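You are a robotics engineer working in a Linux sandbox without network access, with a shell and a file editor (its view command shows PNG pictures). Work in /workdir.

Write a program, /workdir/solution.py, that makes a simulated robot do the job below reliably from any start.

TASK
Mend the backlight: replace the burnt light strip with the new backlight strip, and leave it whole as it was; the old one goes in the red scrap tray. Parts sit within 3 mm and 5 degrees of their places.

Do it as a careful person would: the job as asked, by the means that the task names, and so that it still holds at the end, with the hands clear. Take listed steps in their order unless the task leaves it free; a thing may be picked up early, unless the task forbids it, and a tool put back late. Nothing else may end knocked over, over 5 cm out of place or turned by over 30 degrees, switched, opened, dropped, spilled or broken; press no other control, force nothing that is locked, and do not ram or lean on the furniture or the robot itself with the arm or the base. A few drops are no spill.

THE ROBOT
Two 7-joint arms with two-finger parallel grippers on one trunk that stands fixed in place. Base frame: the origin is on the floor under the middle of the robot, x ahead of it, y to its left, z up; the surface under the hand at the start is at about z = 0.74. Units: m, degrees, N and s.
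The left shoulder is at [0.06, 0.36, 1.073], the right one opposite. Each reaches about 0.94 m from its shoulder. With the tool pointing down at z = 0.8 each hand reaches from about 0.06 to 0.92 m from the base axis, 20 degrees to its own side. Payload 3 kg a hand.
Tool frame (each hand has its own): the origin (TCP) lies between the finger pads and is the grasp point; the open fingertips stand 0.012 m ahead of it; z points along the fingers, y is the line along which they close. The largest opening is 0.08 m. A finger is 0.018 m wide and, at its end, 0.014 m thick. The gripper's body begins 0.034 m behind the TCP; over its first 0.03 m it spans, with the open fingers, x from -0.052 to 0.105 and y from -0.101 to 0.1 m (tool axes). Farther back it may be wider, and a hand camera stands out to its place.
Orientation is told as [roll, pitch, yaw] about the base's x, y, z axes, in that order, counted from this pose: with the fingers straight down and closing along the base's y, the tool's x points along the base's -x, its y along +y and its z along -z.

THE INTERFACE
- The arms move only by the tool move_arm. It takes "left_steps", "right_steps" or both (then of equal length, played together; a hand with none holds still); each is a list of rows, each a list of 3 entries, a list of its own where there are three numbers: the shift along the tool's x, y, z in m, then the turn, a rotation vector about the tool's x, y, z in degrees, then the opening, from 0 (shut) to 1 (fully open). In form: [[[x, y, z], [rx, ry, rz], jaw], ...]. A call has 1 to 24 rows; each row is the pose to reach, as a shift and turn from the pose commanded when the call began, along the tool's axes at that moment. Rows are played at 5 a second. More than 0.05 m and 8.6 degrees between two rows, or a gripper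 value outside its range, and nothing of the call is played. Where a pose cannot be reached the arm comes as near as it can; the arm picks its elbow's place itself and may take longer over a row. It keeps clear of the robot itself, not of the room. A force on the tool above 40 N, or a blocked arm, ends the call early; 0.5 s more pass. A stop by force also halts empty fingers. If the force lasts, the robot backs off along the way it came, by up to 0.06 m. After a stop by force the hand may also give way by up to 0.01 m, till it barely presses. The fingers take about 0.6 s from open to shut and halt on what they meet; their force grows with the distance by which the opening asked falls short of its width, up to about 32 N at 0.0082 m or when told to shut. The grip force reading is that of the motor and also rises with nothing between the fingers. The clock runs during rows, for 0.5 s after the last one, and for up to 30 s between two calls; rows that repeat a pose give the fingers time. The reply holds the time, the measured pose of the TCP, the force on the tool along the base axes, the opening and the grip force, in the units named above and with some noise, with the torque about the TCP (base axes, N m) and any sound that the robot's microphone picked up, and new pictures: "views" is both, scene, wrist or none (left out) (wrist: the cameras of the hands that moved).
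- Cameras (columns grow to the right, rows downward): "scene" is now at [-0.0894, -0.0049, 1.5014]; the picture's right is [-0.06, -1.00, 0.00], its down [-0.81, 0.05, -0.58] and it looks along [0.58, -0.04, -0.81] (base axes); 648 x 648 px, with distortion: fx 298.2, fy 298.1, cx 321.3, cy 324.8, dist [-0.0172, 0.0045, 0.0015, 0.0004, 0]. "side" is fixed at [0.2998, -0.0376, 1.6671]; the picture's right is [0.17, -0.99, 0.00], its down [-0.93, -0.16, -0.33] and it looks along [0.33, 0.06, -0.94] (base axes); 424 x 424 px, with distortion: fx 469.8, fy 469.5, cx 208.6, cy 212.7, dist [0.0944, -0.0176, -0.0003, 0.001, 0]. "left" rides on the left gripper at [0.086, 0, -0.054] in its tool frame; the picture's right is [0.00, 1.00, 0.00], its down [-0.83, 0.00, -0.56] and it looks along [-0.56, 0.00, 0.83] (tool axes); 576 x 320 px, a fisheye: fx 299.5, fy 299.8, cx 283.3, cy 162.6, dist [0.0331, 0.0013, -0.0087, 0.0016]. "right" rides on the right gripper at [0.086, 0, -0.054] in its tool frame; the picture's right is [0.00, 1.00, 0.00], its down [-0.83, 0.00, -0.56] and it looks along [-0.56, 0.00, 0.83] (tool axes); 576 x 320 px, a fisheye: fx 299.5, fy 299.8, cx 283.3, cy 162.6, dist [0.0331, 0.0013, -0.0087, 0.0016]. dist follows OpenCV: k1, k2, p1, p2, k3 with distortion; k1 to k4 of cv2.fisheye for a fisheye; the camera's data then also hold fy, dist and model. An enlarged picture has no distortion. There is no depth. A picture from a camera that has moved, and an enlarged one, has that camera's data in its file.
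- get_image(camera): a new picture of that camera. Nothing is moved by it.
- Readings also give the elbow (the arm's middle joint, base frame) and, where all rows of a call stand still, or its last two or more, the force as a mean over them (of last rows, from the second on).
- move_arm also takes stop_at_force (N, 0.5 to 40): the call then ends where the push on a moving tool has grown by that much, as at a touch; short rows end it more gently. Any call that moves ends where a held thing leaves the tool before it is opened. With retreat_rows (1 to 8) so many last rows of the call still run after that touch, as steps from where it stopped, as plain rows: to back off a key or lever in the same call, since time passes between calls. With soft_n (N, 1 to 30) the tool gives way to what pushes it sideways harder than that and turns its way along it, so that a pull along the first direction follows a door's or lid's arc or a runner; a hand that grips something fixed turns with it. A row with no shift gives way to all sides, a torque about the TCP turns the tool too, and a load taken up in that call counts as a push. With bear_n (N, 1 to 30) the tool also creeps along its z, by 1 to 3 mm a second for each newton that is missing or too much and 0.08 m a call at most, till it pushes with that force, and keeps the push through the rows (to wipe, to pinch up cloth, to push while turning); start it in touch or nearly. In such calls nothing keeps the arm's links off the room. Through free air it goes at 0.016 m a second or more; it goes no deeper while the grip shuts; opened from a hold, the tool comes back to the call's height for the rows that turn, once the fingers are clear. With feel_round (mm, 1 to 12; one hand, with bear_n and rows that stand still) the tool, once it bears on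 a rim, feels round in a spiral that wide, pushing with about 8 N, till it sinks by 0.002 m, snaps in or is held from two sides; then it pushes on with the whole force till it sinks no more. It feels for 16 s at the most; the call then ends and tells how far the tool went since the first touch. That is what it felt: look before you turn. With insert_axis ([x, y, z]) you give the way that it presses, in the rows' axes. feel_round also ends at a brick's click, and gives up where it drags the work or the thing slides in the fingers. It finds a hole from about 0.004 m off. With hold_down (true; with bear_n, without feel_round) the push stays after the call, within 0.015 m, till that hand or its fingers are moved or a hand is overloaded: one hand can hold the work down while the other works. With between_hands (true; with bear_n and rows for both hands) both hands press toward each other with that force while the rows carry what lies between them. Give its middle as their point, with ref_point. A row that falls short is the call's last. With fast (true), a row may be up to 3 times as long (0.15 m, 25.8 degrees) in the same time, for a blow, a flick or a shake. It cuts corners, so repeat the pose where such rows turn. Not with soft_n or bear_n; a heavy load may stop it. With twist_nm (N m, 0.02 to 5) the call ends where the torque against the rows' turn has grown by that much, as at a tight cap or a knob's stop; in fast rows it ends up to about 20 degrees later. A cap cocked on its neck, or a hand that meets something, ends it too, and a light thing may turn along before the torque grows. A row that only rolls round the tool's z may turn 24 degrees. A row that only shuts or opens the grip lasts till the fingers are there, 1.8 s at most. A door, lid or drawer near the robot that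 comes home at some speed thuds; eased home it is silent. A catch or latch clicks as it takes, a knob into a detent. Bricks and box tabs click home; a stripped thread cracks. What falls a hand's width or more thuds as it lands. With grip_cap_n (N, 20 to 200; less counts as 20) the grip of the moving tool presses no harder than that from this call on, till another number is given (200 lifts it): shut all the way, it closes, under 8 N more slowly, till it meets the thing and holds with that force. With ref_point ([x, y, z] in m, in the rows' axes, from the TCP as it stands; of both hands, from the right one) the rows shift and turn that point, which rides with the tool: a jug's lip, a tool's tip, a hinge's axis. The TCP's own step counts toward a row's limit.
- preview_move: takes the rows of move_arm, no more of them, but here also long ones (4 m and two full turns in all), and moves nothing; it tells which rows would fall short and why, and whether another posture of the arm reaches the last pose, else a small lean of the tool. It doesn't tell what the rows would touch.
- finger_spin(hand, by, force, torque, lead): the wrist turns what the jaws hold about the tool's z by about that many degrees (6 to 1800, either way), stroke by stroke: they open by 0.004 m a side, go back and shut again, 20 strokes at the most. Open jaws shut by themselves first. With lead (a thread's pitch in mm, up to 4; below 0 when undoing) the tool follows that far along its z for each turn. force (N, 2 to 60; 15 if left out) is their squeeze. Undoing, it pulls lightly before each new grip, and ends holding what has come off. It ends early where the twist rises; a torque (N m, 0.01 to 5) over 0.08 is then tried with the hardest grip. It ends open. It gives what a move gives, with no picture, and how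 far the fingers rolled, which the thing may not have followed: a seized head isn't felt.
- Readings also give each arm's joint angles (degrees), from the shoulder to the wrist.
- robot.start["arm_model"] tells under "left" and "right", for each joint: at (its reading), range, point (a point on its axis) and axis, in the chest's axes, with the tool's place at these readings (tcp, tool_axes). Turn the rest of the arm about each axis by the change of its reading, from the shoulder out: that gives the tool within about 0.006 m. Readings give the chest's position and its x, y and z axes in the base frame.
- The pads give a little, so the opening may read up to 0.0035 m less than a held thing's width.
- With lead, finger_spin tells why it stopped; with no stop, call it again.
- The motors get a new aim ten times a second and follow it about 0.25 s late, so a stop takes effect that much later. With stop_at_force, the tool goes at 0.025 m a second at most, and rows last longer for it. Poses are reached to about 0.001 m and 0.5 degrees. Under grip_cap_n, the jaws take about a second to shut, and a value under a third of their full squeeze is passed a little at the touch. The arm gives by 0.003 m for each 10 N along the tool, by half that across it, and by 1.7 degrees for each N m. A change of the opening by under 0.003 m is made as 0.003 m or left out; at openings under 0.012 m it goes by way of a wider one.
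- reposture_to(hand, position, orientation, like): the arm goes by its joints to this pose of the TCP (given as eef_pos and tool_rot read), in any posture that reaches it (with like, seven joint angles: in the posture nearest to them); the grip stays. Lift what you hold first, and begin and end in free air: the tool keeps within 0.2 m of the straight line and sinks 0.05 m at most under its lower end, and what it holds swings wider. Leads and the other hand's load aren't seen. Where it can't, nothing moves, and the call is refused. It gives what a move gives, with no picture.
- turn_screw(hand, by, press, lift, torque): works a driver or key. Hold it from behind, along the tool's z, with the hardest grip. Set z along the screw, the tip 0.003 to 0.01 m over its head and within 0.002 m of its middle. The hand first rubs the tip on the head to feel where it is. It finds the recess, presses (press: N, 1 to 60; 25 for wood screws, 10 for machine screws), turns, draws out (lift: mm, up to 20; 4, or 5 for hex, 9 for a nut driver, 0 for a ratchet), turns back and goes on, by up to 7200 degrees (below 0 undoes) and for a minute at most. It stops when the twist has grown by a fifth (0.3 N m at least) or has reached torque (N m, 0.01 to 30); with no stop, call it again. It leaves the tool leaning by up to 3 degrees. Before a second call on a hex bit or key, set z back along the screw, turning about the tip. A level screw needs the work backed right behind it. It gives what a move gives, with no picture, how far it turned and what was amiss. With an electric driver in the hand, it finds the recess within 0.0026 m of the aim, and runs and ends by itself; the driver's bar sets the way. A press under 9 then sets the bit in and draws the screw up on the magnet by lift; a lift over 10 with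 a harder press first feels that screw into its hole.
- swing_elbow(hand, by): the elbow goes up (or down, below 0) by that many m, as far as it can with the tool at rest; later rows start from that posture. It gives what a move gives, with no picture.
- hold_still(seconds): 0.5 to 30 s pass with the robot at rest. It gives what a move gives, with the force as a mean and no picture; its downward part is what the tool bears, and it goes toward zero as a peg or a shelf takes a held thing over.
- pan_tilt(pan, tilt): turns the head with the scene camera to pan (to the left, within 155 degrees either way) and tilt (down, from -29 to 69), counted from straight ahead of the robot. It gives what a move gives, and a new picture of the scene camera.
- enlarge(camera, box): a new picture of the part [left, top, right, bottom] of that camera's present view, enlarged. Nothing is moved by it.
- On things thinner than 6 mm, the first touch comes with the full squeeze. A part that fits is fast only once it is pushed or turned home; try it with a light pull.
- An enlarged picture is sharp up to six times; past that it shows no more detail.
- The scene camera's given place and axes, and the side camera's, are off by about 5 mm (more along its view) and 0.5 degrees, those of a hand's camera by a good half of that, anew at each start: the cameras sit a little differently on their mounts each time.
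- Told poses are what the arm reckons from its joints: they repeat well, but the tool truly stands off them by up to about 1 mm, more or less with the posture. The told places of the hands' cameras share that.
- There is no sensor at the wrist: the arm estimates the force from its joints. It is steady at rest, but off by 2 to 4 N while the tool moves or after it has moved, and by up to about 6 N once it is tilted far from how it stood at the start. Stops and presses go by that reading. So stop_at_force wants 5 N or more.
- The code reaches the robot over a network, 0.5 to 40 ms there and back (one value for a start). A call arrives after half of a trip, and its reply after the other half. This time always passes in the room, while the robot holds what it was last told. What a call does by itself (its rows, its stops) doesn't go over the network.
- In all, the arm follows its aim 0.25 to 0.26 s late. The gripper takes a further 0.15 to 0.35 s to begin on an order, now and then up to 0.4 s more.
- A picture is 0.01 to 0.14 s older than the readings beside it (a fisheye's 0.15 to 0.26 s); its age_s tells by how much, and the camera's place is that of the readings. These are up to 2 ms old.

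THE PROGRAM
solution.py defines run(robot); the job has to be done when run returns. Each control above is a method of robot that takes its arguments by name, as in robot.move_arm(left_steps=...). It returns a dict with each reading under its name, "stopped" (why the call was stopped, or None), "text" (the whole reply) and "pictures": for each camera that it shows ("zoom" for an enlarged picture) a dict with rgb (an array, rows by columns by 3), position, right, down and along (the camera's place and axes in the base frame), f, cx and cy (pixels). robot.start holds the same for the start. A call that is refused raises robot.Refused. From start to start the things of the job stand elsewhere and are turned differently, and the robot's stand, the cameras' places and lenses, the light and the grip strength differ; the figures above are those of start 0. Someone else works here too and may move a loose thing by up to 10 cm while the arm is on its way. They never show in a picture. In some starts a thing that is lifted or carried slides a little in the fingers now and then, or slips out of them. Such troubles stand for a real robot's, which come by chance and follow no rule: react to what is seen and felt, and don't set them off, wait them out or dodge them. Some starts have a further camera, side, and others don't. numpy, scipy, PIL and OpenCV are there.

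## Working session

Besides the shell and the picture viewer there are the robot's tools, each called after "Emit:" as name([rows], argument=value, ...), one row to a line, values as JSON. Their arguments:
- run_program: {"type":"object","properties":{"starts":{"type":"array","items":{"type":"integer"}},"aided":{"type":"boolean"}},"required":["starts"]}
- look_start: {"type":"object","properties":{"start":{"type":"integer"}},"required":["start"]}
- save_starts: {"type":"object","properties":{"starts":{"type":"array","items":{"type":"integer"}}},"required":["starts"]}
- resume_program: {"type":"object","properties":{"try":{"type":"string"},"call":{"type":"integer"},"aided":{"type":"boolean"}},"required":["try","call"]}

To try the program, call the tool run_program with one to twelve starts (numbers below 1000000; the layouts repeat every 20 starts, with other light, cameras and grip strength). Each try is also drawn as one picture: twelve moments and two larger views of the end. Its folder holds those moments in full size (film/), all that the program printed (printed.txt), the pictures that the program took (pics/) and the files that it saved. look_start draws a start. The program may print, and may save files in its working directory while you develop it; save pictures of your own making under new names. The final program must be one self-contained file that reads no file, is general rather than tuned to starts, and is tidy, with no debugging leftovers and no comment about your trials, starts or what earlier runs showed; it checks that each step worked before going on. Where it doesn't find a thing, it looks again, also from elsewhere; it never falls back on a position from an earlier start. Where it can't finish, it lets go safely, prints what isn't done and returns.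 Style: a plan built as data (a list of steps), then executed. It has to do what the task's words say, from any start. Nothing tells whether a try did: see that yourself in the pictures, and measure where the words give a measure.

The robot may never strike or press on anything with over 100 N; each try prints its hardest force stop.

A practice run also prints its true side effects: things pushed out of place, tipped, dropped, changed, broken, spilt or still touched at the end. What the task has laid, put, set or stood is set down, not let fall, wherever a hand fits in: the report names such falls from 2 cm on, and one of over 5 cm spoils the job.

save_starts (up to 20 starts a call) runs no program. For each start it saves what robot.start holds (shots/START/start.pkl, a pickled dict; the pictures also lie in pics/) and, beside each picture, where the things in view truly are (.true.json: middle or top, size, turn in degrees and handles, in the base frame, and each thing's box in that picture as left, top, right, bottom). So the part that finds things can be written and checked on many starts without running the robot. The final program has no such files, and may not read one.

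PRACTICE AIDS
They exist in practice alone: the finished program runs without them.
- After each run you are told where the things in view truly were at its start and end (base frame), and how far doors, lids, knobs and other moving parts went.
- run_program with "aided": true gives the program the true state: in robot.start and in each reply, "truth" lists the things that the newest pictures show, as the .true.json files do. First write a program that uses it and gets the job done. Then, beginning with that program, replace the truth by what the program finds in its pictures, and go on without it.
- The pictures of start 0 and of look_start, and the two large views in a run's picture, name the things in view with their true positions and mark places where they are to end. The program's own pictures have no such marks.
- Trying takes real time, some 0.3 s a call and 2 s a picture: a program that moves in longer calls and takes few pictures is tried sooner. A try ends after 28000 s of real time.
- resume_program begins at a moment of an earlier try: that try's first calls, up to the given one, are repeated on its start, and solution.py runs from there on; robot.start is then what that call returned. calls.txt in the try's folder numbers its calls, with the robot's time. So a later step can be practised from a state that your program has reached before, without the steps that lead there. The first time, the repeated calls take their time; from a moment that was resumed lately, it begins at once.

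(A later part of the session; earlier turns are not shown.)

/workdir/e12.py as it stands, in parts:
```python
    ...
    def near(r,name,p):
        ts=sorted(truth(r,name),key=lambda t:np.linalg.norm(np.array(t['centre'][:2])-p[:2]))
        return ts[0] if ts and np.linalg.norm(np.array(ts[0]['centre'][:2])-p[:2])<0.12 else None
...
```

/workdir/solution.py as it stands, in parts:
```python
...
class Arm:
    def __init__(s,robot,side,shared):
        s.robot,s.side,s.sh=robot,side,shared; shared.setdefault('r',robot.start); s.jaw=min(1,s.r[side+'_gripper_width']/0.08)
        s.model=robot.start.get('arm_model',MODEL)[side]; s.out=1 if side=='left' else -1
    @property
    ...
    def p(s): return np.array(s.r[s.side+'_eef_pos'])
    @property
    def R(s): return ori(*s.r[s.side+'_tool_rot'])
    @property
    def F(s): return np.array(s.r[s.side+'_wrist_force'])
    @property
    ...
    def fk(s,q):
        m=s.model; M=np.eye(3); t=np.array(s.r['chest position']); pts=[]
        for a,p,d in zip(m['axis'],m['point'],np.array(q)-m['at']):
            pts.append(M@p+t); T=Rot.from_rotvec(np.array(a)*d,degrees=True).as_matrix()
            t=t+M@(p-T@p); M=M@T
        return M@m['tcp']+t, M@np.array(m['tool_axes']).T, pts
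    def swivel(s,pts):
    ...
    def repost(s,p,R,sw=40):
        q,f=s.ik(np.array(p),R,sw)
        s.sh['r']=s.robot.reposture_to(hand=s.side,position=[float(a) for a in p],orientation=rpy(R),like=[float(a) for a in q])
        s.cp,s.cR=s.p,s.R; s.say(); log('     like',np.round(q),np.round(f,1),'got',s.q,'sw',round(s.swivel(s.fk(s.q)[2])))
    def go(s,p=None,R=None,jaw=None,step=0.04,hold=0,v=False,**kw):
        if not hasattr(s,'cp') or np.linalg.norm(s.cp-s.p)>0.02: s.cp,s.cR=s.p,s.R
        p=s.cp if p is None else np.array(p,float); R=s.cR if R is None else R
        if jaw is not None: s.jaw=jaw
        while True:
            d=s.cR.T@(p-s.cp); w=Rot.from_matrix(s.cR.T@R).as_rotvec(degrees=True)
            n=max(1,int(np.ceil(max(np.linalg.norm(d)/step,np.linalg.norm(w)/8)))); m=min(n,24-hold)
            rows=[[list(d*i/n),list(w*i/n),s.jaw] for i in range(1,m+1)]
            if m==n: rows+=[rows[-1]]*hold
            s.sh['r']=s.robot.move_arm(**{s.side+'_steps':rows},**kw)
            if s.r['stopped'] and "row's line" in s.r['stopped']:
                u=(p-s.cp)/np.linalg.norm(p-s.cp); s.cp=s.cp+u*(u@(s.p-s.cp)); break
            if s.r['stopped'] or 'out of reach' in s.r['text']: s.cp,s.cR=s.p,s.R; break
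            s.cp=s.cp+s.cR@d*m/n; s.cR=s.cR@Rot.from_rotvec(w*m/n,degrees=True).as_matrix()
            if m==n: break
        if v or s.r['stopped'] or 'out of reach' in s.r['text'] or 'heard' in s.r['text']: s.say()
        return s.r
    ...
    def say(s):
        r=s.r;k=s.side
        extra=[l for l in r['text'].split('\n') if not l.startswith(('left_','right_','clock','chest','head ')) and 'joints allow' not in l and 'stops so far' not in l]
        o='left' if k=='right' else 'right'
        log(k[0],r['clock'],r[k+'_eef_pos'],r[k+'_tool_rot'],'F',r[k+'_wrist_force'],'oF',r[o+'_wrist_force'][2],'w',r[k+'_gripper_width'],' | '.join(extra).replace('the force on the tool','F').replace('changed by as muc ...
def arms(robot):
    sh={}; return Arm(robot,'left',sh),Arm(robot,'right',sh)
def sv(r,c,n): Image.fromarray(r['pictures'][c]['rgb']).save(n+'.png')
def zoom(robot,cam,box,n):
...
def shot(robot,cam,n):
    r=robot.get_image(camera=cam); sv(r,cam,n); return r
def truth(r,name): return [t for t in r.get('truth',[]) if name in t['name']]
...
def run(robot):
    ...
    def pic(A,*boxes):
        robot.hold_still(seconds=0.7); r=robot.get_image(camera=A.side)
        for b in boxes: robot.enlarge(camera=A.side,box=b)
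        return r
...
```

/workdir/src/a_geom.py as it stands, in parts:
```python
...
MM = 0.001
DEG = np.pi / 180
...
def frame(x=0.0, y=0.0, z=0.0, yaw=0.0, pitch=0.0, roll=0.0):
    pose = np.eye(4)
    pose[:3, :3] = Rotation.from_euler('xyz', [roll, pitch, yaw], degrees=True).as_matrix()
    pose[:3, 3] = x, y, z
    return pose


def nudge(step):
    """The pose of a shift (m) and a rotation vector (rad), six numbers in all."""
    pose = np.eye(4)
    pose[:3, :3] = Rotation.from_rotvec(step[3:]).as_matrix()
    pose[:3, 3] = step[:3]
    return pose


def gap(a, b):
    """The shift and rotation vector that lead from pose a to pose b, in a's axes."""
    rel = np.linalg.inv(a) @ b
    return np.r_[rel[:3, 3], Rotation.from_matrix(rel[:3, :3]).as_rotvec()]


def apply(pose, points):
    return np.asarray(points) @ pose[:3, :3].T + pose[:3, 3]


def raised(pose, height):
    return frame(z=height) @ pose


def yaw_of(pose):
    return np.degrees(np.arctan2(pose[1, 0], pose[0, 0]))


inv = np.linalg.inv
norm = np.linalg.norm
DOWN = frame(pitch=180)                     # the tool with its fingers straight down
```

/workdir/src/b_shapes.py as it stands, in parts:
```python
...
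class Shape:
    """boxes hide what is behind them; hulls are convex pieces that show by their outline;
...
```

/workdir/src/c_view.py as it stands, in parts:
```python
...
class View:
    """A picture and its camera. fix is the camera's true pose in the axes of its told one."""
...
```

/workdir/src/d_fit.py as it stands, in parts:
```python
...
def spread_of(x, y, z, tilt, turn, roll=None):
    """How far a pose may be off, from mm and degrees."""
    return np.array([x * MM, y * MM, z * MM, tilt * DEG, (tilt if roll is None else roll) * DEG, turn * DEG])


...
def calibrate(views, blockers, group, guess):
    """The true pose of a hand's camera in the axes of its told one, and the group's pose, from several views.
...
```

```bash
cd /workdir
cat > src/f_arm.py <<'E'


# ---------------------------------------------------------------- the arms

class Trouble(Exception):
    """A step did not go as it should."""


class Link:
    """The robot, with its latest readings."""

    def __init__(self, robot):
        self.robot, self.readings = robot, robot.start

    def call(self, control, **arguments):
        reply = getattr(self.robot, control)(**arguments)
        self.readings = {**self.readings, **reply}
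        return reply


class Arm:
    """One arm. aim is the pose last commanded, round which the tool sticks and slips a little."""

    def __init__(self, link, side):
        self.link, self.side = link, side
        self.out = 1 if side == 'left' else -1
        self.model = link.robot.start['arm_model'][side]
        self.shoulder = np.add(self.model['point'][0], link.readings['chest position'])
        self.aim, self.samples = self.pose, 1
        self.opening = min(self.width, 0.08)
        self.fix = np.eye(4)
        self.part = None

    def reading(self, name):
        return self.link.readings[f'{self.side}_{name}']

    @property
    def pose(self):
        return frame(*self.reading('eef_pos'), *self.reading('tool_rot')[::-1]) @ DOWN

    @property
    def width(self):
        return self.reading('gripper_width')

    @property
    def push(self):
        """The upward force on the tool."""
        return self.reading('wrist_force')[2]

    def move(self, goal, speed=0.2, rest=0, **options):
        """Go straight to a pose. Gives the reply; its 'stopped' is set only by a touch that was asked for."""
        while True:
            way = gap(self.aim, goal)
            count = int(np.ceil(max(norm(way[:3]) * 5 / speed, norm(way[3:]) / (8 * DEG), 0.5)))
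            played = min(count, 24 - rest)
            shares = [k / count for k in range(1, played + 1)] + [1] * (rest if played == count else 0)
            rows = [[(way[:3] * share).tolist(), (way[3:] * share / DEG).tolist(), self.opening / 0.08] for share in shares]
            reply = self.link.call('move_arm', **{f'{self.side}_steps': rows}, **options)
            stopped = reply['stopped']
            if stopped and 'as much as was asked' in stopped:
                share = gap(self.aim, self.pose)[:3] @ way[:3] / (way[:3] @ way[:3])
                self.aim, self.samples = self.aim @ nudge(way * share), min(self.samples, 3)
                return reply
            if stopped or 'out of reach' in reply['text']:
                self.aim, self.samples = self.pose, 1
                raise Trouble(stopped or f'the {self.side} arm cannot reach')
            self.aim = self.aim @ nudge(way * played / count)
            if played == count:
                return reply

    def glide(self, goal, speed=0.2, rest=0):
        """Move through free air, where the tool's reading also tells where the aim truly lies."""
        self.move(goal, speed, rest)
        self.samples = min(self.samples + 1, 10)
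        self.aim = self.aim @ nudge(gap(self.aim, self.pose) / self.samples)

    def rise_to(self, height, speed=0.2):
        if self.aim[2, 3] < height:
            self.glide(raised(self.aim, height - self.aim[2, 3]), speed)

    def travel(self, goal, height):
        """Go to a pose with the empty hand, crossing at this height or over it."""
        self.rise_to(height)
        if goal[2, 3] < height:
            self.glide(raised(goal, height - goal[2, 3]))
        self.glide(goal)

    def touch(self, goal, force=5, speed=0.012):
        """Feel the way to a pose; tells whether something was met."""
        return bool(self.move(goal, speed, stop_at_force=force)['stopped'])

    def set_jaws(self, opening):
        self.opening = opening
        self.move(self.aim, rest=1)

    def look(self):
        """A picture from the hand's camera, once the hand is at rest."""
        self.link.call('hold_still', seconds=0.6)
        return View(self.link.call('get_image', camera=self.side)['pictures'][self.side], self.fix)

    def fingers(self):
        """The fingers, as something that hides what is behind them."""
        half = self.width / MM / 2
        boxes = [box(10, *sorted((side * (half - 1), side * (half + 17))), -12, 13) for side in (-1, 1)]
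        boxes += [box(12, *sorted((side * (half + 3), side * (half + 45))), -50, -8) for side in (-1, 1)]
        return Shape(boxes), self.pose

    def links(self, angles):
        """The tool's pose and the places of the joints at these joint angles."""
        pose, joints = frame(*self.link.readings['chest position']), []
        for axis, point, turn in zip(self.model['axis'], self.model['point'], np.subtract(angles, self.model['at'])):
            joints.append(apply(pose, point))
            pose = pose @ frame(*point) @ nudge(np.r_[0, 0, 0, np.multiply(axis, turn * DEG)]) @ inv(frame(*point))
        tool = frame(*self.model['tcp'])
        tool[:3, :3] = np.transpose(self.model['tool_axes'])
        return pose @ tool, joints

    def elbow_out_angles(self, goal):
        """Joint angles that reach a pose with the elbow swung 40 degrees away from the other arm."""
        def misses(angles):
            tool, joints = self.links(angles)
            reach, elbow = joints[5] - joints[1], joints[3] - joints[1]
            left = np.cross([0, 0, 1], reach)
            swing = np.arctan2(self.out * elbow @ left, elbow @ np.cross(reach / norm(reach), left))
            return np.r_[gap(tool, goal) * [1000, 1000, 1000, 300, 300, 300], 0.2 * (swing / DEG - 40)]

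        low, high = np.transpose(self.model['range'])
        low[1] = 0
        start = [-10, 35, 40, 120, -35, 45, 20 + 0.9 * self.out * yaw_of(goal @ DOWN)]
        return least_squares(misses, start, bounds=(low + 4, high - 4)).x

    def swing(self, goal):
        """Go to a pose well above the work with the elbow out, which leaves room for the other arm."""
        orientation = Rotation.from_matrix((goal @ DOWN)[:3, :3]).as_euler('xyz', degrees=True)
        for _ in range(2):
            try:
                reply = self.link.call('reposture_to', hand=self.side, position=goal[:3, 3].tolist(),
                                       orientation=orientation.tolist(), like=self.elbow_out_angles(goal).tolist())
            except self.link.robot.Refused:
                self.glide(goal)
                continue
            if reply['stopped']:
                self.aim, self.samples = self.pose, 1
                raise Trouble(reply['stopped'])
            self.aim, self.samples = goal, 10
            return
E
cat > src/g_job.py <<'E'


# ---------------------------------------------------------------- the parts

@dataclass
class Kind:
    """What parts of one kind have in common. Lengths in m."""
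    shape: Shape
    width: float            # between the fingers
    opening: float          # of the fingers on their way to it
    entry: float            # how high over its seat it first meets the pan
    snaps: bool             # whether it is a push fit
    play: np.ndarray        # how far it may sit off its usual place in the fingers
    pecks: list             # shifts along its x and y, in mm, to try when it misses its seat


ACROSS = [(0, 0), (0, 0), (0.9, 0), (-0.9, 0), (1.8, 0), (-1.8, 0)]
AROUND = [(0, 0), (0, 0), (0, 1.2), (0, -1.2), (1.2, 0), (-1.2, 0), (0, 2.4), (0, -2.4)]
LONG = Kind(LONG_BAR, 0.012, 0.028, 0.009, True, spread_of(0.5, 2, 1.5, 1.5, 0.5, roll=0.2), ACROSS)
SHORT = Kind(SHORT_BAR, 0.012, 0.028, 0.009, True, LONG.play, ACROSS)
SHEET = Kind(DIFFUSER, 0.004, 0.024, 0.014, False, spread_of(0.5, 1, 0.5, 0.3, 0.5, roll=0.5), AROUND)
PIN_CAP = Kind(CAP, 0.0125, 0.028, 0.007, True, spread_of(0.3, 1.5, 0.4, 1, 0.01, roll=0.2), AROUND)
LIGHT = Kind(STRIP, 0.0165, 0.030, 0.008, False, spread_of(0.5, 1.5, 1.5, 1.5, 0.5, roll=0.5), AROUND)


@dataclass(eq=False)
class Part:
    name: str
    kind: Kind
    arm: Arm                    # the arm that handles it
    grip: np.ndarray            # the tool's pose in the part's axes
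    seat: np.ndarray            # its pose in the pan's axes
    park: np.ndarray = None     # where it waits, in the axes of the pan as first found
    hold: tuple = None          # where the other hand holds the pan down meanwhile: x, y, z and force
    pose: np.ndarray = None     # where it lies; None while it is seated
    in_hand: np.ndarray = None  # its pose in the tool's axes while it is carried


def grip_for(arm, x, y, z):
    """A grip across a part's x, with the camera on the arm's own side. y counts toward that side."""
    return frame(x, y * arm.out, z, -90 * arm.out) @ DOWN


# ---------------------------------------------------------------- the job

CARRY = 0.049               # a carried part's foot over the board: just clear of the closed pan
CLEAR = 0.085               # an empty hand over the board


class Job:
    def __init__(self, robot):
        self.link = Link(robot)
        self.left, self.right = left, right = Arm(self.link, 'left'), Arm(self.link, 'right')
        self.pan = self.bench = None
        self.bars = [
            Part('right rim bar', SHORT, right, grip_for(right, 0, 0.015, 0.0132), frame(0, -0.15125, 0.032, -90),
                 frame(-0.125, -0.39), (-0.015, 0.02, 0.029, 25)),
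            Part('left rim bar', SHORT, left, grip_for(left, 0, 0.015, 0.0132), frame(0, 0.15125, 0.032, 90),
                 frame(-0.135, 0.09), (-0.015, -0.02, 0.029, 25)),
            Part('near rim bar', LONG, right, grip_for(right, 0, 0.065, 0.0132), frame(-0.09125, 0, 0.032),
                 frame(-0.135, -0.14), (-0.04, 0.065, 0.029, 25)),
            Part('far rim bar', LONG, right, grip_for(right, 0, 0.065, 0.0132), frame(0.09125, 0, 0.032),
                 frame(-0.178, -0.03), (0.03, 0.065, 0.029, 25))]
        self.diffuser = Part('diffuser', SHEET, right, grip_for(right, -0.0895, 0, 0.0158), frame(z=0.027), frame(0.04, -0.34))
        self.caps = [Part('left support pin', PIN_CAP, left, grip_for(left, 0, 0, 0.0135), None, frame(-0.178, 0.16)),
                     Part('right support pin', PIN_CAP, right, grip_for(right, 0, 0, 0.0135), None, frame(-0.092, -0.23))]
        self.burnt = Part('burnt strip', LIGHT, left, grip_for(left, 0, 0.026, 0.009), None)
        self.new = Part('new strip', LIGHT, left, self.burnt.grip, None)
        self.parts = self.bars + [self.diffuser] + self.caps + [self.burnt, self.new]
        self.row = None

    # ---- what stands where

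    @property
    def board(self):
        return self.bench[2, 3]

    def other(self, arm):
        return self.right if arm is self.left else self.left

    def seated(self, part):
        return part.pose is None and part.in_hand is None and part.seat is not None

    def place_of(self, part):
        if part.in_hand is not None:
            return part.arm.pose @ part.in_hand
        return self.pan @ part.seat if self.seated(part) else part.pose

    def pan_group(self):
        """The pan with the seated bars and pins, whose edges tell where it is."""
        group = [(PAN, np.eye(4))] + [(part.kind.shape, part.seat) for part in self.bars if self.seated(part)]
        if not self.seated(self.diffuser):
            group += [(CAP, frame(x * MM, y * MM, 0.011)) for x in ROWS if x != self.row for y in PINS]
        return group

    def blockers(self, arm, *but):
        placed = [(part.kind.shape, self.place_of(part)) for part in self.parts if part not in but]
        return [arm.fingers()] + [(shape, pose) for shape, pose in placed if pose is not None]

    def fit_pan(self, arm, view, spread):
        pose, support = fit(view, self.pan_group(), self.pan, spread, self.blockers(arm, *filter(self.seated, self.bars)))
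        if support > 0.55:
            self.pan = level(pose)
        return support > 0.55

    def fit_part(self, part, view, spread):
        blockers = self.blockers(part.arm, part) + [(PAN, self.pan)]
        return fit(view, [(part.kind.shape, np.eye(4))], self.place_of(part), spread, blockers)

    def over_pan(self, arm, x, y, z, turn=90):
        """A tool pose in the pan's axes. y counts toward the arm's side; turn brings the camera round to that side."""
        return self.pan @ frame(x, y * arm.out, z, -turn * arm.out) @ DOWN

    def go_home(self, arm):
        home = self.bench @ frame(-0.02, 0.32 * arm.out, 0.17, -90 * arm.out) @ DOWN
        if norm(gap(arm.aim, home)) > 0.02:
            arm.travel(home, self.board + CLEAR)
            arm.swing(home)

    def take_turn(self, arm):
        """Send the other arm away, and measure the pan with this one."""
        self.go_home(self.other(arm))
        for _ in range(3):
            arm.travel(self.over_pan(arm, 0, 0.11, 0.125), self.board + CLEAR)
            if self.fit_pan(arm, arm.look(), spread_of(3, 3, 0.7, 0.03, 1.2)):
                return
            self.pan = self.search('pan', arm, self.pan)
        raise Trouble('the pan is not to be seen')

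    # ---- getting ready

    def find_pan(self, _):
        for arm in (self.left, self.right):
            arm.opening = 0
            arm.glide(frame(0.45, 0.45 * arm.out, 1.0) @ DOWN)
        self.pan = self.bench = self.search('pan', self.right, None)

    def calibrate_camera(self, arm):
        """Feel how high the closed pan is, then learn the camera's true place from three views of it."""
        self.go_home(self.other(arm))
        arm.opening = 0
        arm.travel(self.over_pan(arm, -0.02, 0.07, 0.06, 0), self.board + CLEAR)
        if not arm.touch(raised(arm.aim, -0.04), 6):
            raise Trouble('the diffuser is not to be felt')
        self.pan = raised(self.pan, arm.pose[2, 3] - 0.0415 - self.pan[2, 3])
        arm.fix, views, fingers = np.eye(4), [], {}
        for x, y, turn in ((-0.04, 0.05, 0), (0, 0.11, 90), (0.03, 0.07, 175)):
            arm.travel(self.over_pan(arm, x, y, 0.15, turn), self.board + CLEAR)
            views.append(arm.look())
            fingers[views[-1]] = [arm.fingers()]
        group = [(bar.kind.shape, bar.seat) for bar in self.bars]
        self.pan = level(fit(views[1], group, self.pan, spread_of(8, 8, 3, 0.1, 2), fingers[views[1]])[0], self.pan[2, 3])
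        arm.fix, self.pan = calibrate(views, fingers.get, group, self.pan)
        self.pan = self.bench = level(self.pan)
        self.take_turn(arm)

    def find_burnt_strip(self, _):
        self.take_turn(self.left)
        self.row = x = self.burnt_row()
        self.burnt.seat = frame(x * MM, 0, 0.009)
        for cap, y, lens in zip(self.caps, PINS, (-52, 104)):
            cap.seat, cap.hold = frame(x * MM, y * MM, 0.011), (x * MM, lens * MM, 0.016, 12)

    # ---- handling one part

    def close_on(self, part):
        """Come down on a part that is under the open hand, and grip it."""
        arm, grip = part.arm, self.place_of(part) @ part.grip
        arm.glide(raised(grip, 0.022))
        if arm.touch(grip, 10, 0.025) and arm.pose[2, 3] > grip[2, 3] + 0.003:
            raise Trouble(f'something is in the way of gripping the {part.name}')
        arm.set_jaws(0)
        if abs(arm.width - part.kind.width) > 0.002:
            raise Trouble(f'the {part.name} is not between the fingers')

    def take_along(self, part):
        """From now on the gripped part rides with the hand."""
        part.in_hand, part.pose, part.arm.part = inv(part.grip), None, part

    def hold_down(self, arm, x, y, z, force):
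        """Press on the pan with shut fingers, leaning toward the shoulder for reach."""
        spot = self.pan @ frame(x, y, z + 0.0128)
        away = (spot[:3, 3] - arm.shoulder) * [1, 1, 0]
        lean = np.cross(away / norm(away), [0, 0, 1]) * np.interp(norm(away), [0.6, 0.8], [4, 12]) * DEG
        goal = frame(*spot[:3, 3]) @ nudge(np.r_[0, 0, 0, lean]) @ frame(yaw=yaw_of(spot) - 90 * arm.out) @ DOWN
        arm.opening = 0
        arm.swing(frame(0, 0.06 * arm.out, 0.08) @ goal)
        arm.glide(raised(goal, 0.03))
        arm.glide(raised(goal, 0.01), rest=2)
        free = arm.push
        if not arm.touch(raised(goal, -0.006), 6):
            raise Trouble('there is nothing to hold down')
        for _ in range(6):
            missing = force - (arm.push - free)
            if missing < 2:
                break
            arm.move(raised(arm.aim, -missing / 3300), 0.015, rest=2)

    def pull_off(self, part):
        """Pull a gripped push fit off the pan, which the other hand holds down."""
        arm, helper = part.arm, self.other(part.arm)
        self.hold_down(helper, *part.hold)
        start = arm.pose[2, 3]
        while arm.pose[2, 3] < start + 0.008 and arm.aim[2, 3] < start + 0.025:
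            if 'pop' in arm.move(raised(arm.aim, 0.0015), 0.005, rest=1)['text']:
                self.take_along(part)
                helper.move(raised(helper.pose, 0.02), 0.05)
                return self.go_home(helper)
        arm.move(raised(arm.aim, start - arm.aim[2, 3]), 0.015)
        raise Trouble(f'the {part.name} does not come off')

    def check_hold(self, part, view):
        """Measure how a carried part sits in the fingers."""
        if part.arm.width < part.kind.width - 0.002:
            raise Trouble(f'the {part.name} has left the fingers')
        pose, support = self.fit_part(part, view, part.kind.play)
        if support > 0.4:
            part.in_hand = inv(part.arm.pose) @ pose

    def bring(self, part, pose, speed=0.1):
        part.arm.glide(pose @ inv(part.in_hand), speed)

    def carry(self, part, goal):
        """Lift a part just clear of the pan and bring it over its goal."""
        height = self.board + CARRY
        here = part.arm.aim @ part.in_hand
        if here[2, 3] < height - 0.002:
            part.arm.glide(raised(part.arm.aim, height - here[2, 3]), 0.05)
            self.check_hold(part, part.arm.look())
        self.bring(part, raised(goal, height - goal[2, 3]))

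    def let_go(self, part):
        arm = part.arm
        part.pose, part.in_hand, arm.part = self.place_of(part), None, None
        arm.set_jaws(part.kind.opening)
        arm.glide(raised(arm.aim, 0.03), 0.08)

    def lay(self, part, goal):
        """Set a carried part down at a pose."""
        arm = part.arm
        self.carry(part, goal)
        self.check_hold(part, arm.look())
        self.bring(part, raised(goal, 0.012), 0.06)
        arm.touch(raised(goal, -0.005) @ inv(part.in_hand))
        self.let_go(part)
        part.pose = level(part.pose, goal[2, 3])

    def pick_up(self, part):
        """Find a loose part, and grip it."""
        arm = part.arm
        arm.opening = part.kind.opening
        for _ in range(4):
            part.pose = self.search(part.name, arm, part.pose) if part.pose is None else part.pose
            back = frame(-0.04, 0, -0.06) if part.kind is SHEET else frame(0.02, 0, -0.05)
            arm.travel(part.pose @ part.grip @ back, self.board + CLEAR)
            pose, support = self.fit_part(part, arm.look(), spread_of(3, 3, 0.5, 0.1, 1.5 if part.kind is not PIN_CAP else 0.01))
            if support > 0.5:
                part.pose = level(pose)
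                self.close_on(part)
                return self.take_along(part)
            part.pose = self.search(part.name, arm, part.pose)
        raise Trouble(f'the {part.name} is not to be seen')

    def push_home(self, part):
        """Press a push fit on till it snaps; tells whether it did."""
        arm = part.arm
        free = arm.push
        for _ in range(12):
            if 'snap' in arm.move(raised(arm.aim, -0.0015), 0.008, rest=1)['text']:
                return True
            if arm.push - free > (14 if part.kind is PIN_CAP else 28):
                break
        return False

    def seat_part(self, part):
        """Bring a carried part into its seat."""
        arm, kind = part.arm, part.kind
        aside = frame(0.014 * np.sign((inv(part.seat) @ [0, 0, 0, 1])[0])) if part in self.bars else np.eye(4)
        for x, y in kind.pecks:
            self.carry(part, self.pan @ part.seat @ aside)
            view = arm.look()
            self.check_hold(part, view)
            if not self.fit_pan(arm, view, spread_of(1, 1, 0.5, 0.03, 0.3)):
                raise Trouble('the pan is not where it was')
            goal = self.pan @ part.seat @ frame(x * MM, y * MM)
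            self.bring(part, raised(goal, max(kind.entry + 0.007, self.place_of(part)[2, 3] - goal[2, 3] - 0.02)), 0.05)
            self.bring(part, raised(goal, kind.entry + 0.003), 0.015)
            self.mark('above', part, goal)
            reply = arm.move(raised(goal, -0.003) @ inv(part.in_hand), 0.012, stop_at_force=6)
            self.mark('touch', part, goal)
            height = (self.place_of(part) @ part.grip)[2, 3] - (goal @ part.grip)[2, 3]
            if 'snap' in reply['text'] or height < kind.entry - 0.0025 and (not kind.snaps or self.push_home(part)):
                self.mark('home', part, goal)
                arm.move(raised(arm.aim, arm.pose[2, 3] - arm.aim[2, 3]), 0.02)
                self.let_go(part)
                part.pose = None
                return
        raise Trouble(f'the {part.name} does not go into its seat')

    # ---- the steps

    def take_out(self, part):
        arm = part.arm
        if self.seated(part):
            self.take_turn(arm)
            arm.opening = part.kind.opening
            above = raised(self.place_of(part) @ part.grip, 0.08)
            arm.swing(above) if part.kind.snaps else arm.travel(above, self.board + CLEAR)
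            self.close_on(part)
            self.pull_off(part) if part.kind.snaps else self.take_along(part)
        else:
            self.pick_up(part)

    def set_aside(self, part):
        self.take_out(part)
        self.lay(part, self.bench @ part.park)

    def scrap(self, part):
        tray = self.search('tray', part.arm, None)
        self.take_out(part)
        self.lay(part, raised(tray, 0.004))
        self.new.seat, self.new.pose = part.seat, self.search('new strip', part.arm, None)

    def put_in(self, part):
        self.take_turn(part.arm)
        self.pick_up(part)
        self.seat_part(part)

    def recover(self):
        for arm in (self.left, self.right):
            part = arm.part
            if part and arm.width > part.kind.width - 0.002:
                self.lay(part, self.bench @ (part.park if part.park is not None else frame(-0.03, 0.225, 0.01, 90)))
            elif part:
                part.pose, part.in_hand, arm.part = level(self.place_of(part), self.board), None, None
            elif arm.width > 0.002:
                arm.set_jaws(0.028)
            arm.rise_to(self.board + CLEAR, 0.1)

    def plan(self):
        return ([(self.find_pan, None), (self.calibrate_camera, self.left), (self.calibrate_camera, self.right)]
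                + [(self.set_aside, part) for part in self.bars + [self.diffuser]]
                + [(self.find_burnt_strip, None)]
                + [(self.set_aside, cap) for cap in self.caps]
                + [(self.scrap, self.burnt)]
                + [(self.put_in, part) for part in [self.new] + self.caps[::-1] + [self.diffuser] + self.bars[::-1]])

    def carry_out(self, action, subject):
        for attempt in range(3):
            try:
                return action(subject)
            except Trouble as trouble:
                self.mark(f'TROUBLE {trouble}')
                self.recover()
        raise Trouble('gave up')


def run(robot):
    job = Job(robot)
    try:
        for action, subject in job.plan():
            job.carry_out(action, subject)
        job.take_turn(job.right)
        job.go_home(job.right)
    except Trouble as trouble:
        print('Not finished:', trouble)
E
python - <<'E'
s=open('/workdir/src/a_geom.py').read()
s=s.replace('''inv = np.linalg.inv
''','''def level(pose, z=None):
    """The pose without its tilt, and at another height if one is given."""
    return frame(pose[0, 3], pose[1, 3], pose[2, 3] if z is None else z, yaw_of(pose))


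inv = np.linalg.inv
''')
open('/workdir/src/a_geom.py','w').write(s)
E
cat > dev/z_debug.py <<'E'


# ======================= practice instrumentation (not part of the final program) =======================
import pickle, re, traceback
def log(*a):
    with open('log.txt','a') as f: print(*a,file=f)
def sh(g): return '['+' '.join(f'{v:.1f}' for v in g[:3]*1e3)+' | '+' '.join(f'{v:.2f}' for v in g[3:]/DEG)+']'
DBG={'n':0,'truth':[],'job':None,'seen':{},'fits':0}
TN={'right rim bar':'short','left rim bar':'short','near rim bar':'long','far rim bar':'long','diffuser':'diffuser','left support pin':'pin','right support pin':'pin','burnt strip':'burnt','new strip':'new back','pan':'backlight pan','tray':'red scrap'}
def true_of(name,pose):
    ts=[t for t in DBG['truth'] if TN[name] in t['name']]
    if not ts: return None
    return min(ts,key=lambda t:0 if pose is None else norm(np.array(t['centre'][:2])-pose[:2,3]))
def tr(name,pose):
    t=true_of(name,pose)
    if not t: return ''
    return f"T({(t['centre'][0]-pose[0,3])*1e3:.0f},{(t['centre'][1]-pose[1,3])*1e3:.0f},{(t['foot_top_z'][0]-pose[2,3])*1e3:.0f} yaw {(t['yaw']-yaw_of(pose))%180-90:.0f} tilt {t['tilt']})"
_call=Link.call
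def call(self,control,**a):
    DBG['n']+=1
    try: r=_call(self,control,**a)
    except self.robot.Refused as e: log('  REFUSED',control,a.get('hand'),a.get('position'),e); raise
    if r.get('truth'):
        DBG['truth']=r['truth']
        for t in r['truth']:
            if any(k in t['name'] for k in ('pan','red scrap','leaflet','cloth')):
                v=np.array(t['centre']); o=DBG['seen'].get(t['name'])
                if o is not None and norm(v-o)>0.0045: log('  ## MOVED',t['name'],np.round((v-o)*1e3),t.get('yaw'))
                DBG['seen'][t['name']]=v
    ex=[l for l in r['text'].split('\n') if not l.startswith(('left_','right_','clock','chest','head ')) and 'joints allow' not in l and 'stops so far' not in l and 'picture' not in l]
    ex=' | '.join(ex)
    if ex and control in('move_arm','reposture_to') and ('heard' in ex or 'as much as was asked' not in ex): log(f"  #{DBG['n']} t={r['clock']}",ex[:260])
    with open('trace.txt','a') as f:
        g=self.readings; print(DBG['n'],g['clock'],control,*[(s[0],g[s+'_eef_pos'],g[s+'_tool_rot'],g[s+'_wrist_force'],g[s+'_gripper_width']) for s in ('left','right')],ex[:400],file=f)
    return r
Link.call=call
_fit=fit
def fit(view,group,guess,spread,blockers):
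    pose,s=_fit(view,group,guess,spread,blockers); fit.last=getattr(fit,'last',None); DBG['last']=(gap(guess,pose),s,len(fit.last.points),pose); DBG['fits']+=1
    if not hasattr(view,'png'): view.png=cv2.imencode('.png',view.rgb.astype(np.uint8))[1]
    with open('fits.pkl','ab') as f: pickle.dump(dict(n=DBG['n'],png=view.png,told=view.told,pose=view.pose,focal=view.focal,centre=view.centre,model=view.model,dist=view.dist,group=[(dict(s.__dict__),p) for s,p in group],guess=guess,spread=spread,blockers=[(dict(boxes=s.boxes),p) for s,p in blockers],result=pose,support=s,truth=DBG['truth']),f)
    return pose,s
def wrap(name,after=None,before=None):
    f=getattr(Job,name)
    def g(self,*a,**k):
        if before: before(self,*a)
        r=f(self,*a,**k)
        if after: after(self,r,*a)
        return r
    setattr(Job,name,g)
def lastfit(n): g,s,c,p=DBG['last']; return f"#{DBG['n']} f{DBG['fits']-1} {sh(g)} s={s:.2f}/{c} {tr(n,p)}"
wrap('fit_pan',lambda j,r,arm,*a:log('  pan',arm.side[0],lastfit('pan')))
wrap('fit_part',lambda j,r,p,*a:log('  held' if p.in_hand is not None else '  part',lastfit(p.name),f'w={p.arm.width*1e3:.1f}'))
wrap('calibrate_camera',lambda j,r,arm:log('  fix',sh(gap(np.eye(4),arm.fix)),'pan',np.round(j.pan[:3,3],4)))
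wrap('carry_out',before=lambda j,a,s:log(f"== {a.__name__} {getattr(s,'name',getattr(s,'side',''))} #{DBG['n']} t={j.link.readings['clock']}"))
wrap('let_go',before=lambda j,p:log(f"  let go z={(j.place_of(p)[2,3]-j.board)*1e3:.1f}"))
_pull=Job.pull_off
def pull(self,part):
    arm=part.arm; h=self.other(arm); f0=arm.push; z0=arm.pose[2,3]; rec=[]; mv=arm.move
    def move(*a,**k):
        rec.append((round(f0-arm.push),round(h.push),round((arm.pose[2,3]-z0)*1e3,1))); return mv(*a,**k)
    arm.move=move
    try: _pull(self,part)
    finally: del arm.move; log('  PULL',part.name,'max',max([r[0] for r in rec]+[0]),'last',rec[-2:],'n',len(rec))
Job.pull_off=pull
def mark(self,tag,part=None,goal=None):
    log(' ',tag,*([sh(gap(goal,self.place_of(part))),f'F={part.arm.push:.0f}'] if part else [f"#{DBG['n']}"]))
Job.mark=mark
if not hasattr(Job,'search'):
    def search(self,name,arm,near):
        self.link.call('get_image',camera='scene'); t=true_of(name,near)
        if t is None or near is not None and norm(np.array(t['centre'][:2])-near[:2,3])>.15:
            arm.travel(frame(*(near if near is not None else self.pan@frame(0,.25))[:2,3],.95)@DOWN,.85); arm.look(); t=true_of(name,near)
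        if t is None: raise Trouble('not found '+name)
        log('  SEARCH',name,t['centre'],t['yaw'],t['tilt'],t['foot_top_z'],None if near is None else np.round(near[:3,3],3))
        yaw=t['yaw']+90+(90 if name=='tray' else 0)
        if name!='new strip':
            ref=yaw_of(near) if near is not None else 90 if name=='tray' else 0
            yaw=ref if 'pin' in name else (yaw-ref+90)%180-90+ref
        return frame(*t['centre'][:2],t['foot_top_z'][0],yaw)
    Job.search=search
if not hasattr(Job,'burnt_row'):
    def burnt_row(self):
        r=int(round((true_of('burnt strip',None)['centre'][0]-self.pan[0,3])/.055)*55); log('  ROW',r); return r
    Job.burnt_row=burnt_row
_run=run
def run(robot):
    try: _run(robot); log('END')
    except Exception: log('CRASH',traceback.format_exc()[-900:])
E
cat > mkd.sh <<'E'
#!/bin/bash
cat /workdir/src/*.py /workdir/dev/z_debug.py > /workdir/solution.py; python -m pyflakes /workdir/solution.py 2>/dev/null; python -c "import sys; sys.path.insert(0,'/workdir'); import solution"
E
chmod +x mkd.sh; ./mkd.sh; grep -h "as much as" runs/*/printed.txt runs/*/log.txt 2>/dev/null | head -2 | cut -c1-400;  grep -h "reach" runs/*/printed.txt runs/*/log.txt 2>/dev/null | head -3 | cut -c1-500
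```

```text
r t 4.9 cmd [ 0.4973 -0.1902  0.7894] at [0.4973, -0.1902, 0.7894] [0.1, 0.0, 0.1] F [-1.1, -0.9, 0.6] T [0.23, -0.04, 0.02] w 0.032 g 0.0 stopped in row 7 (right hand): the force on the tool changed by as much as was asked; the commanded pose now lies on the row's line, as far along as the tool got right joints allow a turn about the tool's z of: [140.0, -270.0] | stopped in row 7 (right hand): t
l 11.1 cz 0.7895 [0.4978, -0.0394, 0.7895] [0.1, -0.3, -90.0] F [-1.9, -0.7, 2.1] oF -1.4 w 0.0 g 29.4 stopped in row 6 (left hand): the force on the tool changed by as much as was asked (hand on the other arm); the commanded pose now lies on the row's line, as far along as the tool got
r t 13.0 cmd [ 0.5 -0.4  1. ] at [0.3743, -0.2026, 0.8583] [0.4, -23.9, 37.8] F [0.0, 0.6, -2.0] T [-0.05, 0.08, -0.12] w 0.0799 g 0.0  right hand out of reach, approached as far as the arm can: row 1 (row 1: joint 4 at its end (1 is at the shoulder); short by 0.02 m and 3.0 degrees) | right joints allow a turn about the tool's z of: [100.0, 0.0]
l 65.9 [0.2119, -0.2406, 0.8007] [-0.2, -0.1, 45.0] F [0.1, 1.6, 2.6] oF -1.0 w 0.029 left hand out of reach, approached as far as the arm can: row 3 (row 3: the arm would meet the robot's body; short by 0.008 m and 0.0 degrees)
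```

```bash
cd /workdir && ls && cat mkd.sh && wc -l src/*.py dev/*.py && cat src/a_geom.py src/b_shapes.py src/c_view.py
```

```text
dev
e1.py
e10.py
e11.py
e12.py
e13.py
e14.py
e2.py
e3.py
e4.py
e5.py
e6.py
e7.py
e8.py
e9.py
lg.sh
lib.py
lst.py
mk.sh
mkd.sh
pics
runs
sheet.py
shots
solution.py
src
start0
v
#!/bin/bash
cat /workdir/src/*.py /workdir/dev/z_debug.py > /workdir/solution.py; python -m pyflakes /workdir/solution.py 2>/dev/null; python -c "import sys; sys.path.insert(0,'/workdir'); import solution"
   57 src/a_geom.py
   79 src/b_shapes.py
   45 src/c_view.py
  124 src/d_fit.py
  146 src/f_arm.py
  366 src/g_job.py
   26 dev/geo1.py
   10 dev/t1.py
   42 dev/t2.py
   18 dev/t3.py
   12 dev/t4.py
   25 dev/t5.py
   21 dev/t6.py
    8 dev/t7.py
   89 dev/z_debug.py
 1068 total
"""Mend the backlight: open it, swap the burnt light strip for the new one, close it again."""
import itertools
from dataclasses import dataclass, field

import cv2
import numpy as np
from scipy.optimize import least_squares
from scipy.spatial import ConvexHull
from scipy.spatial.transform import Rotation

MM = 0.001
DEG = np.pi / 180


# ---------------------------------------------------------------- poses (4 x 4 matrices)

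def frame(x=0.0, y=0.0, z=0.0, yaw=0.0, pitch=0.0, roll=0.0):
    pose = np.eye(4)
    pose[:3, :3] = Rotation.from_euler('xyz', [roll, pitch, yaw], degrees=True).as_matrix()
    pose[:3, 3] = x, y, z
    return pose


def nudge(step):
    """The pose of a shift (m) and a rotation vector (rad), six numbers in all."""
    pose = np.eye(4)
    pose[:3, :3] = Rotation.from_rotvec(step[3:]).as_matrix()
    pose[:3, 3] = step[:3]
    return pose


def gap(a, b):
    """The shift and rotation vector that lead from pose a to pose b, in a's axes."""
    rel = np.linalg.inv(a) @ b
    return np.r_[rel[:3, 3], Rotation.from_matrix(rel[:3, :3]).as_rotvec()]


def apply(pose, points):
    return np.asarray(points) @ pose[:3, :3].T + pose[:3, 3]


def raised(pose, height):
    return frame(z=height) @ pose


def yaw_of(pose):
    return np.degrees(np.arctan2(pose[1, 0], pose[0, 0]))


def level(pose, z=None):
    """The pose without its tilt, and at another height if one is given."""
    return frame(pose[0, 3], pose[1, 3], pose[2, 3] if z is None else z, yaw_of(pose))


inv = np.linalg.inv
norm = np.linalg.norm
DOWN = frame(pitch=180)                     # the tool with its fingers straight down


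# ---------------------------------------------------------------- shapes
# Each shape has its origin under its middle and its length along y. Sizes are given in mm.

def box(half_x, y0, y1, z0, z1, x=0):
    """The low and the high corner of a box."""
    return np.array([(x - half_x, y0, z0), (x + half_x, y1, z1)]) * MM


def corners(block):
    return np.array(list(itertools.product(*block.T)))


def circle(radius, z, y=0, count=16):
    angles = np.linspace(0, 2 * np.pi, count, endpoint=False)
    return np.c_[radius * np.cos(angles), y + radius * np.sin(angles), np.full(count, z)] * MM


def walls(half_x, half_y, thick, top):
    return ([box(thick / 2, -half_y, half_y, 0, top, side * (half_x - thick / 2)) for side in (-1, 1)]
            + [box(half_x, y, y + thick, 0, top) for y in (-half_y, half_y - thick)])


def ring(half_x, half_y, z, notch=0):
    """The sides of a rectangle, anticlockwise, less a notch to either side of each one's middle."""
    sides = []
    for quarter, (across, along) in enumerate([(half_x, half_y), (half_y, half_x)] * 2):
        for a, b in ((-along, -notch), (notch, along)):
            sides.append(apply(frame(yaw=90 * quarter), np.array([(across, a, z), (across, b, z)]) * MM))
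    return sides


@dataclass
class Shape:
    """boxes hide what is behind them; hulls are convex pieces that show by their outline;
    rims are edges that are brighter on their left than on their right.
    A side seen at a slope under gloss mirrors what is round it, and so counts as background."""
    boxes: list
    hulls: list = field(default_factory=list)
    rims: list = field(default_factory=list)
    gloss: float = 0.0

    def outline(self, eye):
        segments = []
        for hull in map(ConvexHull, self.hulls):
            facing = hull.equations @ [*eye, 1] > self.gloss * eye[2]
            for face, corner in np.argwhere(facing[:, None] & ~facing[hull.neighbors]):
                segments.append(hull.points[np.delete(hull.simplices[face], corner)])
        return segments

    def hides(self, eye, points):
        """Which of the points the shape hides from the eye; all in the shape's own axes."""
        rays = np.where(np.abs(points - eye) < 1e-9, 1e-9, points - eye)
        inner = np.array(self.boxes) + np.array([[0.05 * MM], [-0.05 * MM]])
        cuts = (inner[None] - eye) / rays[:, None, None]
        enter, leave = cuts.min(2).max(2), cuts.max(2).min(2)
        return ((enter < leave) & (enter < 1) & (leave > 0)).any(1)


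def bar_shape(length):
    block = box(5.9, -length / 2, length / 2, 0, 11.9)
    return Shape([block], [corners(block)], gloss=0.3)


def disc(radius, z, y):
    return np.vstack([circle(radius * 1.04, z, y, 8), [(0, y * MM, (z + 0.01) * MM)]])


LENSES = (-104, -52, 0, 52, 104)
PINS = (78, -26)
ROWS = (-55, 0, 55)

PAN = Shape([box(95, -155, 155, 0, 4)] + walls(95, 155, 3, 41), rims=ring(95, 155, 41, 26))
DIFFUSER = Shape([box(91.5, -151.5, 151.5, 0, 2)] + walls(91.5, 151.5, 4, 14), rims=ring(91.5, 151.5, 14))
LONG_BAR, SHORT_BAR = bar_shape(280), bar_shape(160)
CAP = Shape([box(4, -4, 4, 0, 10)], [np.vstack([circle(6.25, 0), circle(6.25, 10), circle(0.9, 15)])])
STRIP = Shape([box(8.5, -132, 132, 0, 2), box(7, 118, 130, 0, 10)] + [box(6, y - 6, y + 6, 0, 6.5) for y in LENSES],
              [corners(box(8.5, -132, 132, 0, 2))] + [disc(1.6, 6.9, y) for y in LENSES] + [disc(2.1, 2.05, y) for y in PINS])


# ---------------------------------------------------------------- pictures

class View:
    """A picture and its camera. fix is the camera's true pose in the axes of its told one."""

    def __init__(self, picture, fix=np.eye(4)):
        self.rgb = picture['rgb'].astype(np.float32)
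        self.told = np.eye(4)
        axes = np.array([picture['right'], picture['down'], picture['along']]).T
        self.told[:3, :3] = Rotation.from_matrix(axes).as_matrix()
        self.told[:3, 3] = picture['position']
        self.pose = self.told @ fix
        self.focal = np.array([picture['f'], picture.get('fy', picture['f'])])
        self.centre = np.array([picture['cx'], picture['cy']])
        self.model, self.dist = picture.get('model'), picture.get('dist')

    @property
    def eye(self):
        return self.pose[:3, 3]

    def project(self, points):
        """Pixels of points in the base frame; far outside the picture for what is behind the lens."""
        local = apply(inv(self.pose), points)
        flat = local[..., :2] / np.maximum(local[..., 2:], 1e-4)
        radius = np.maximum(norm(flat, axis=-1, keepdims=True), 1e-9)
        if self.model == 'fisheye':
            angle = np.arctan(radius)
            flat = flat * angle * np.polyval([*self.dist[::-1], 1], angle ** 2) / radius
        elif self.model:
            k1, k2, p1, p2, k3 = self.dist
            x, y, r2 = flat[..., :1], flat[..., 1:], np.minimum(radius ** 2, 4)
            flat = flat * np.polyval([k3, k2, k1, 1], r2) + np.concatenate(
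                [2 * p1 * x * y + p2 * (r2 + 2 * x * x), p1 * (r2 + 2 * y * y) + 2 * p2 * x * y], -1)
        return np.where(local[..., 2:] > 0.005, flat * self.focal + self.centre, -1e4)

    def shows(self, pixels, margin=0):
        limit = np.array(self.rgb.shape[1::-1]) - 1 - margin
        return ((pixels >= margin) & (pixels <= limit)).all(-1)


def sample(image, pixels):
    """The image's values at an array of rows by columns of pixel places."""
    return cv2.remap(image, pixels.astype(np.float32), None, cv2.INTER_CUBIC, borderMode=cv2.BORDER_REPLICATE)
```

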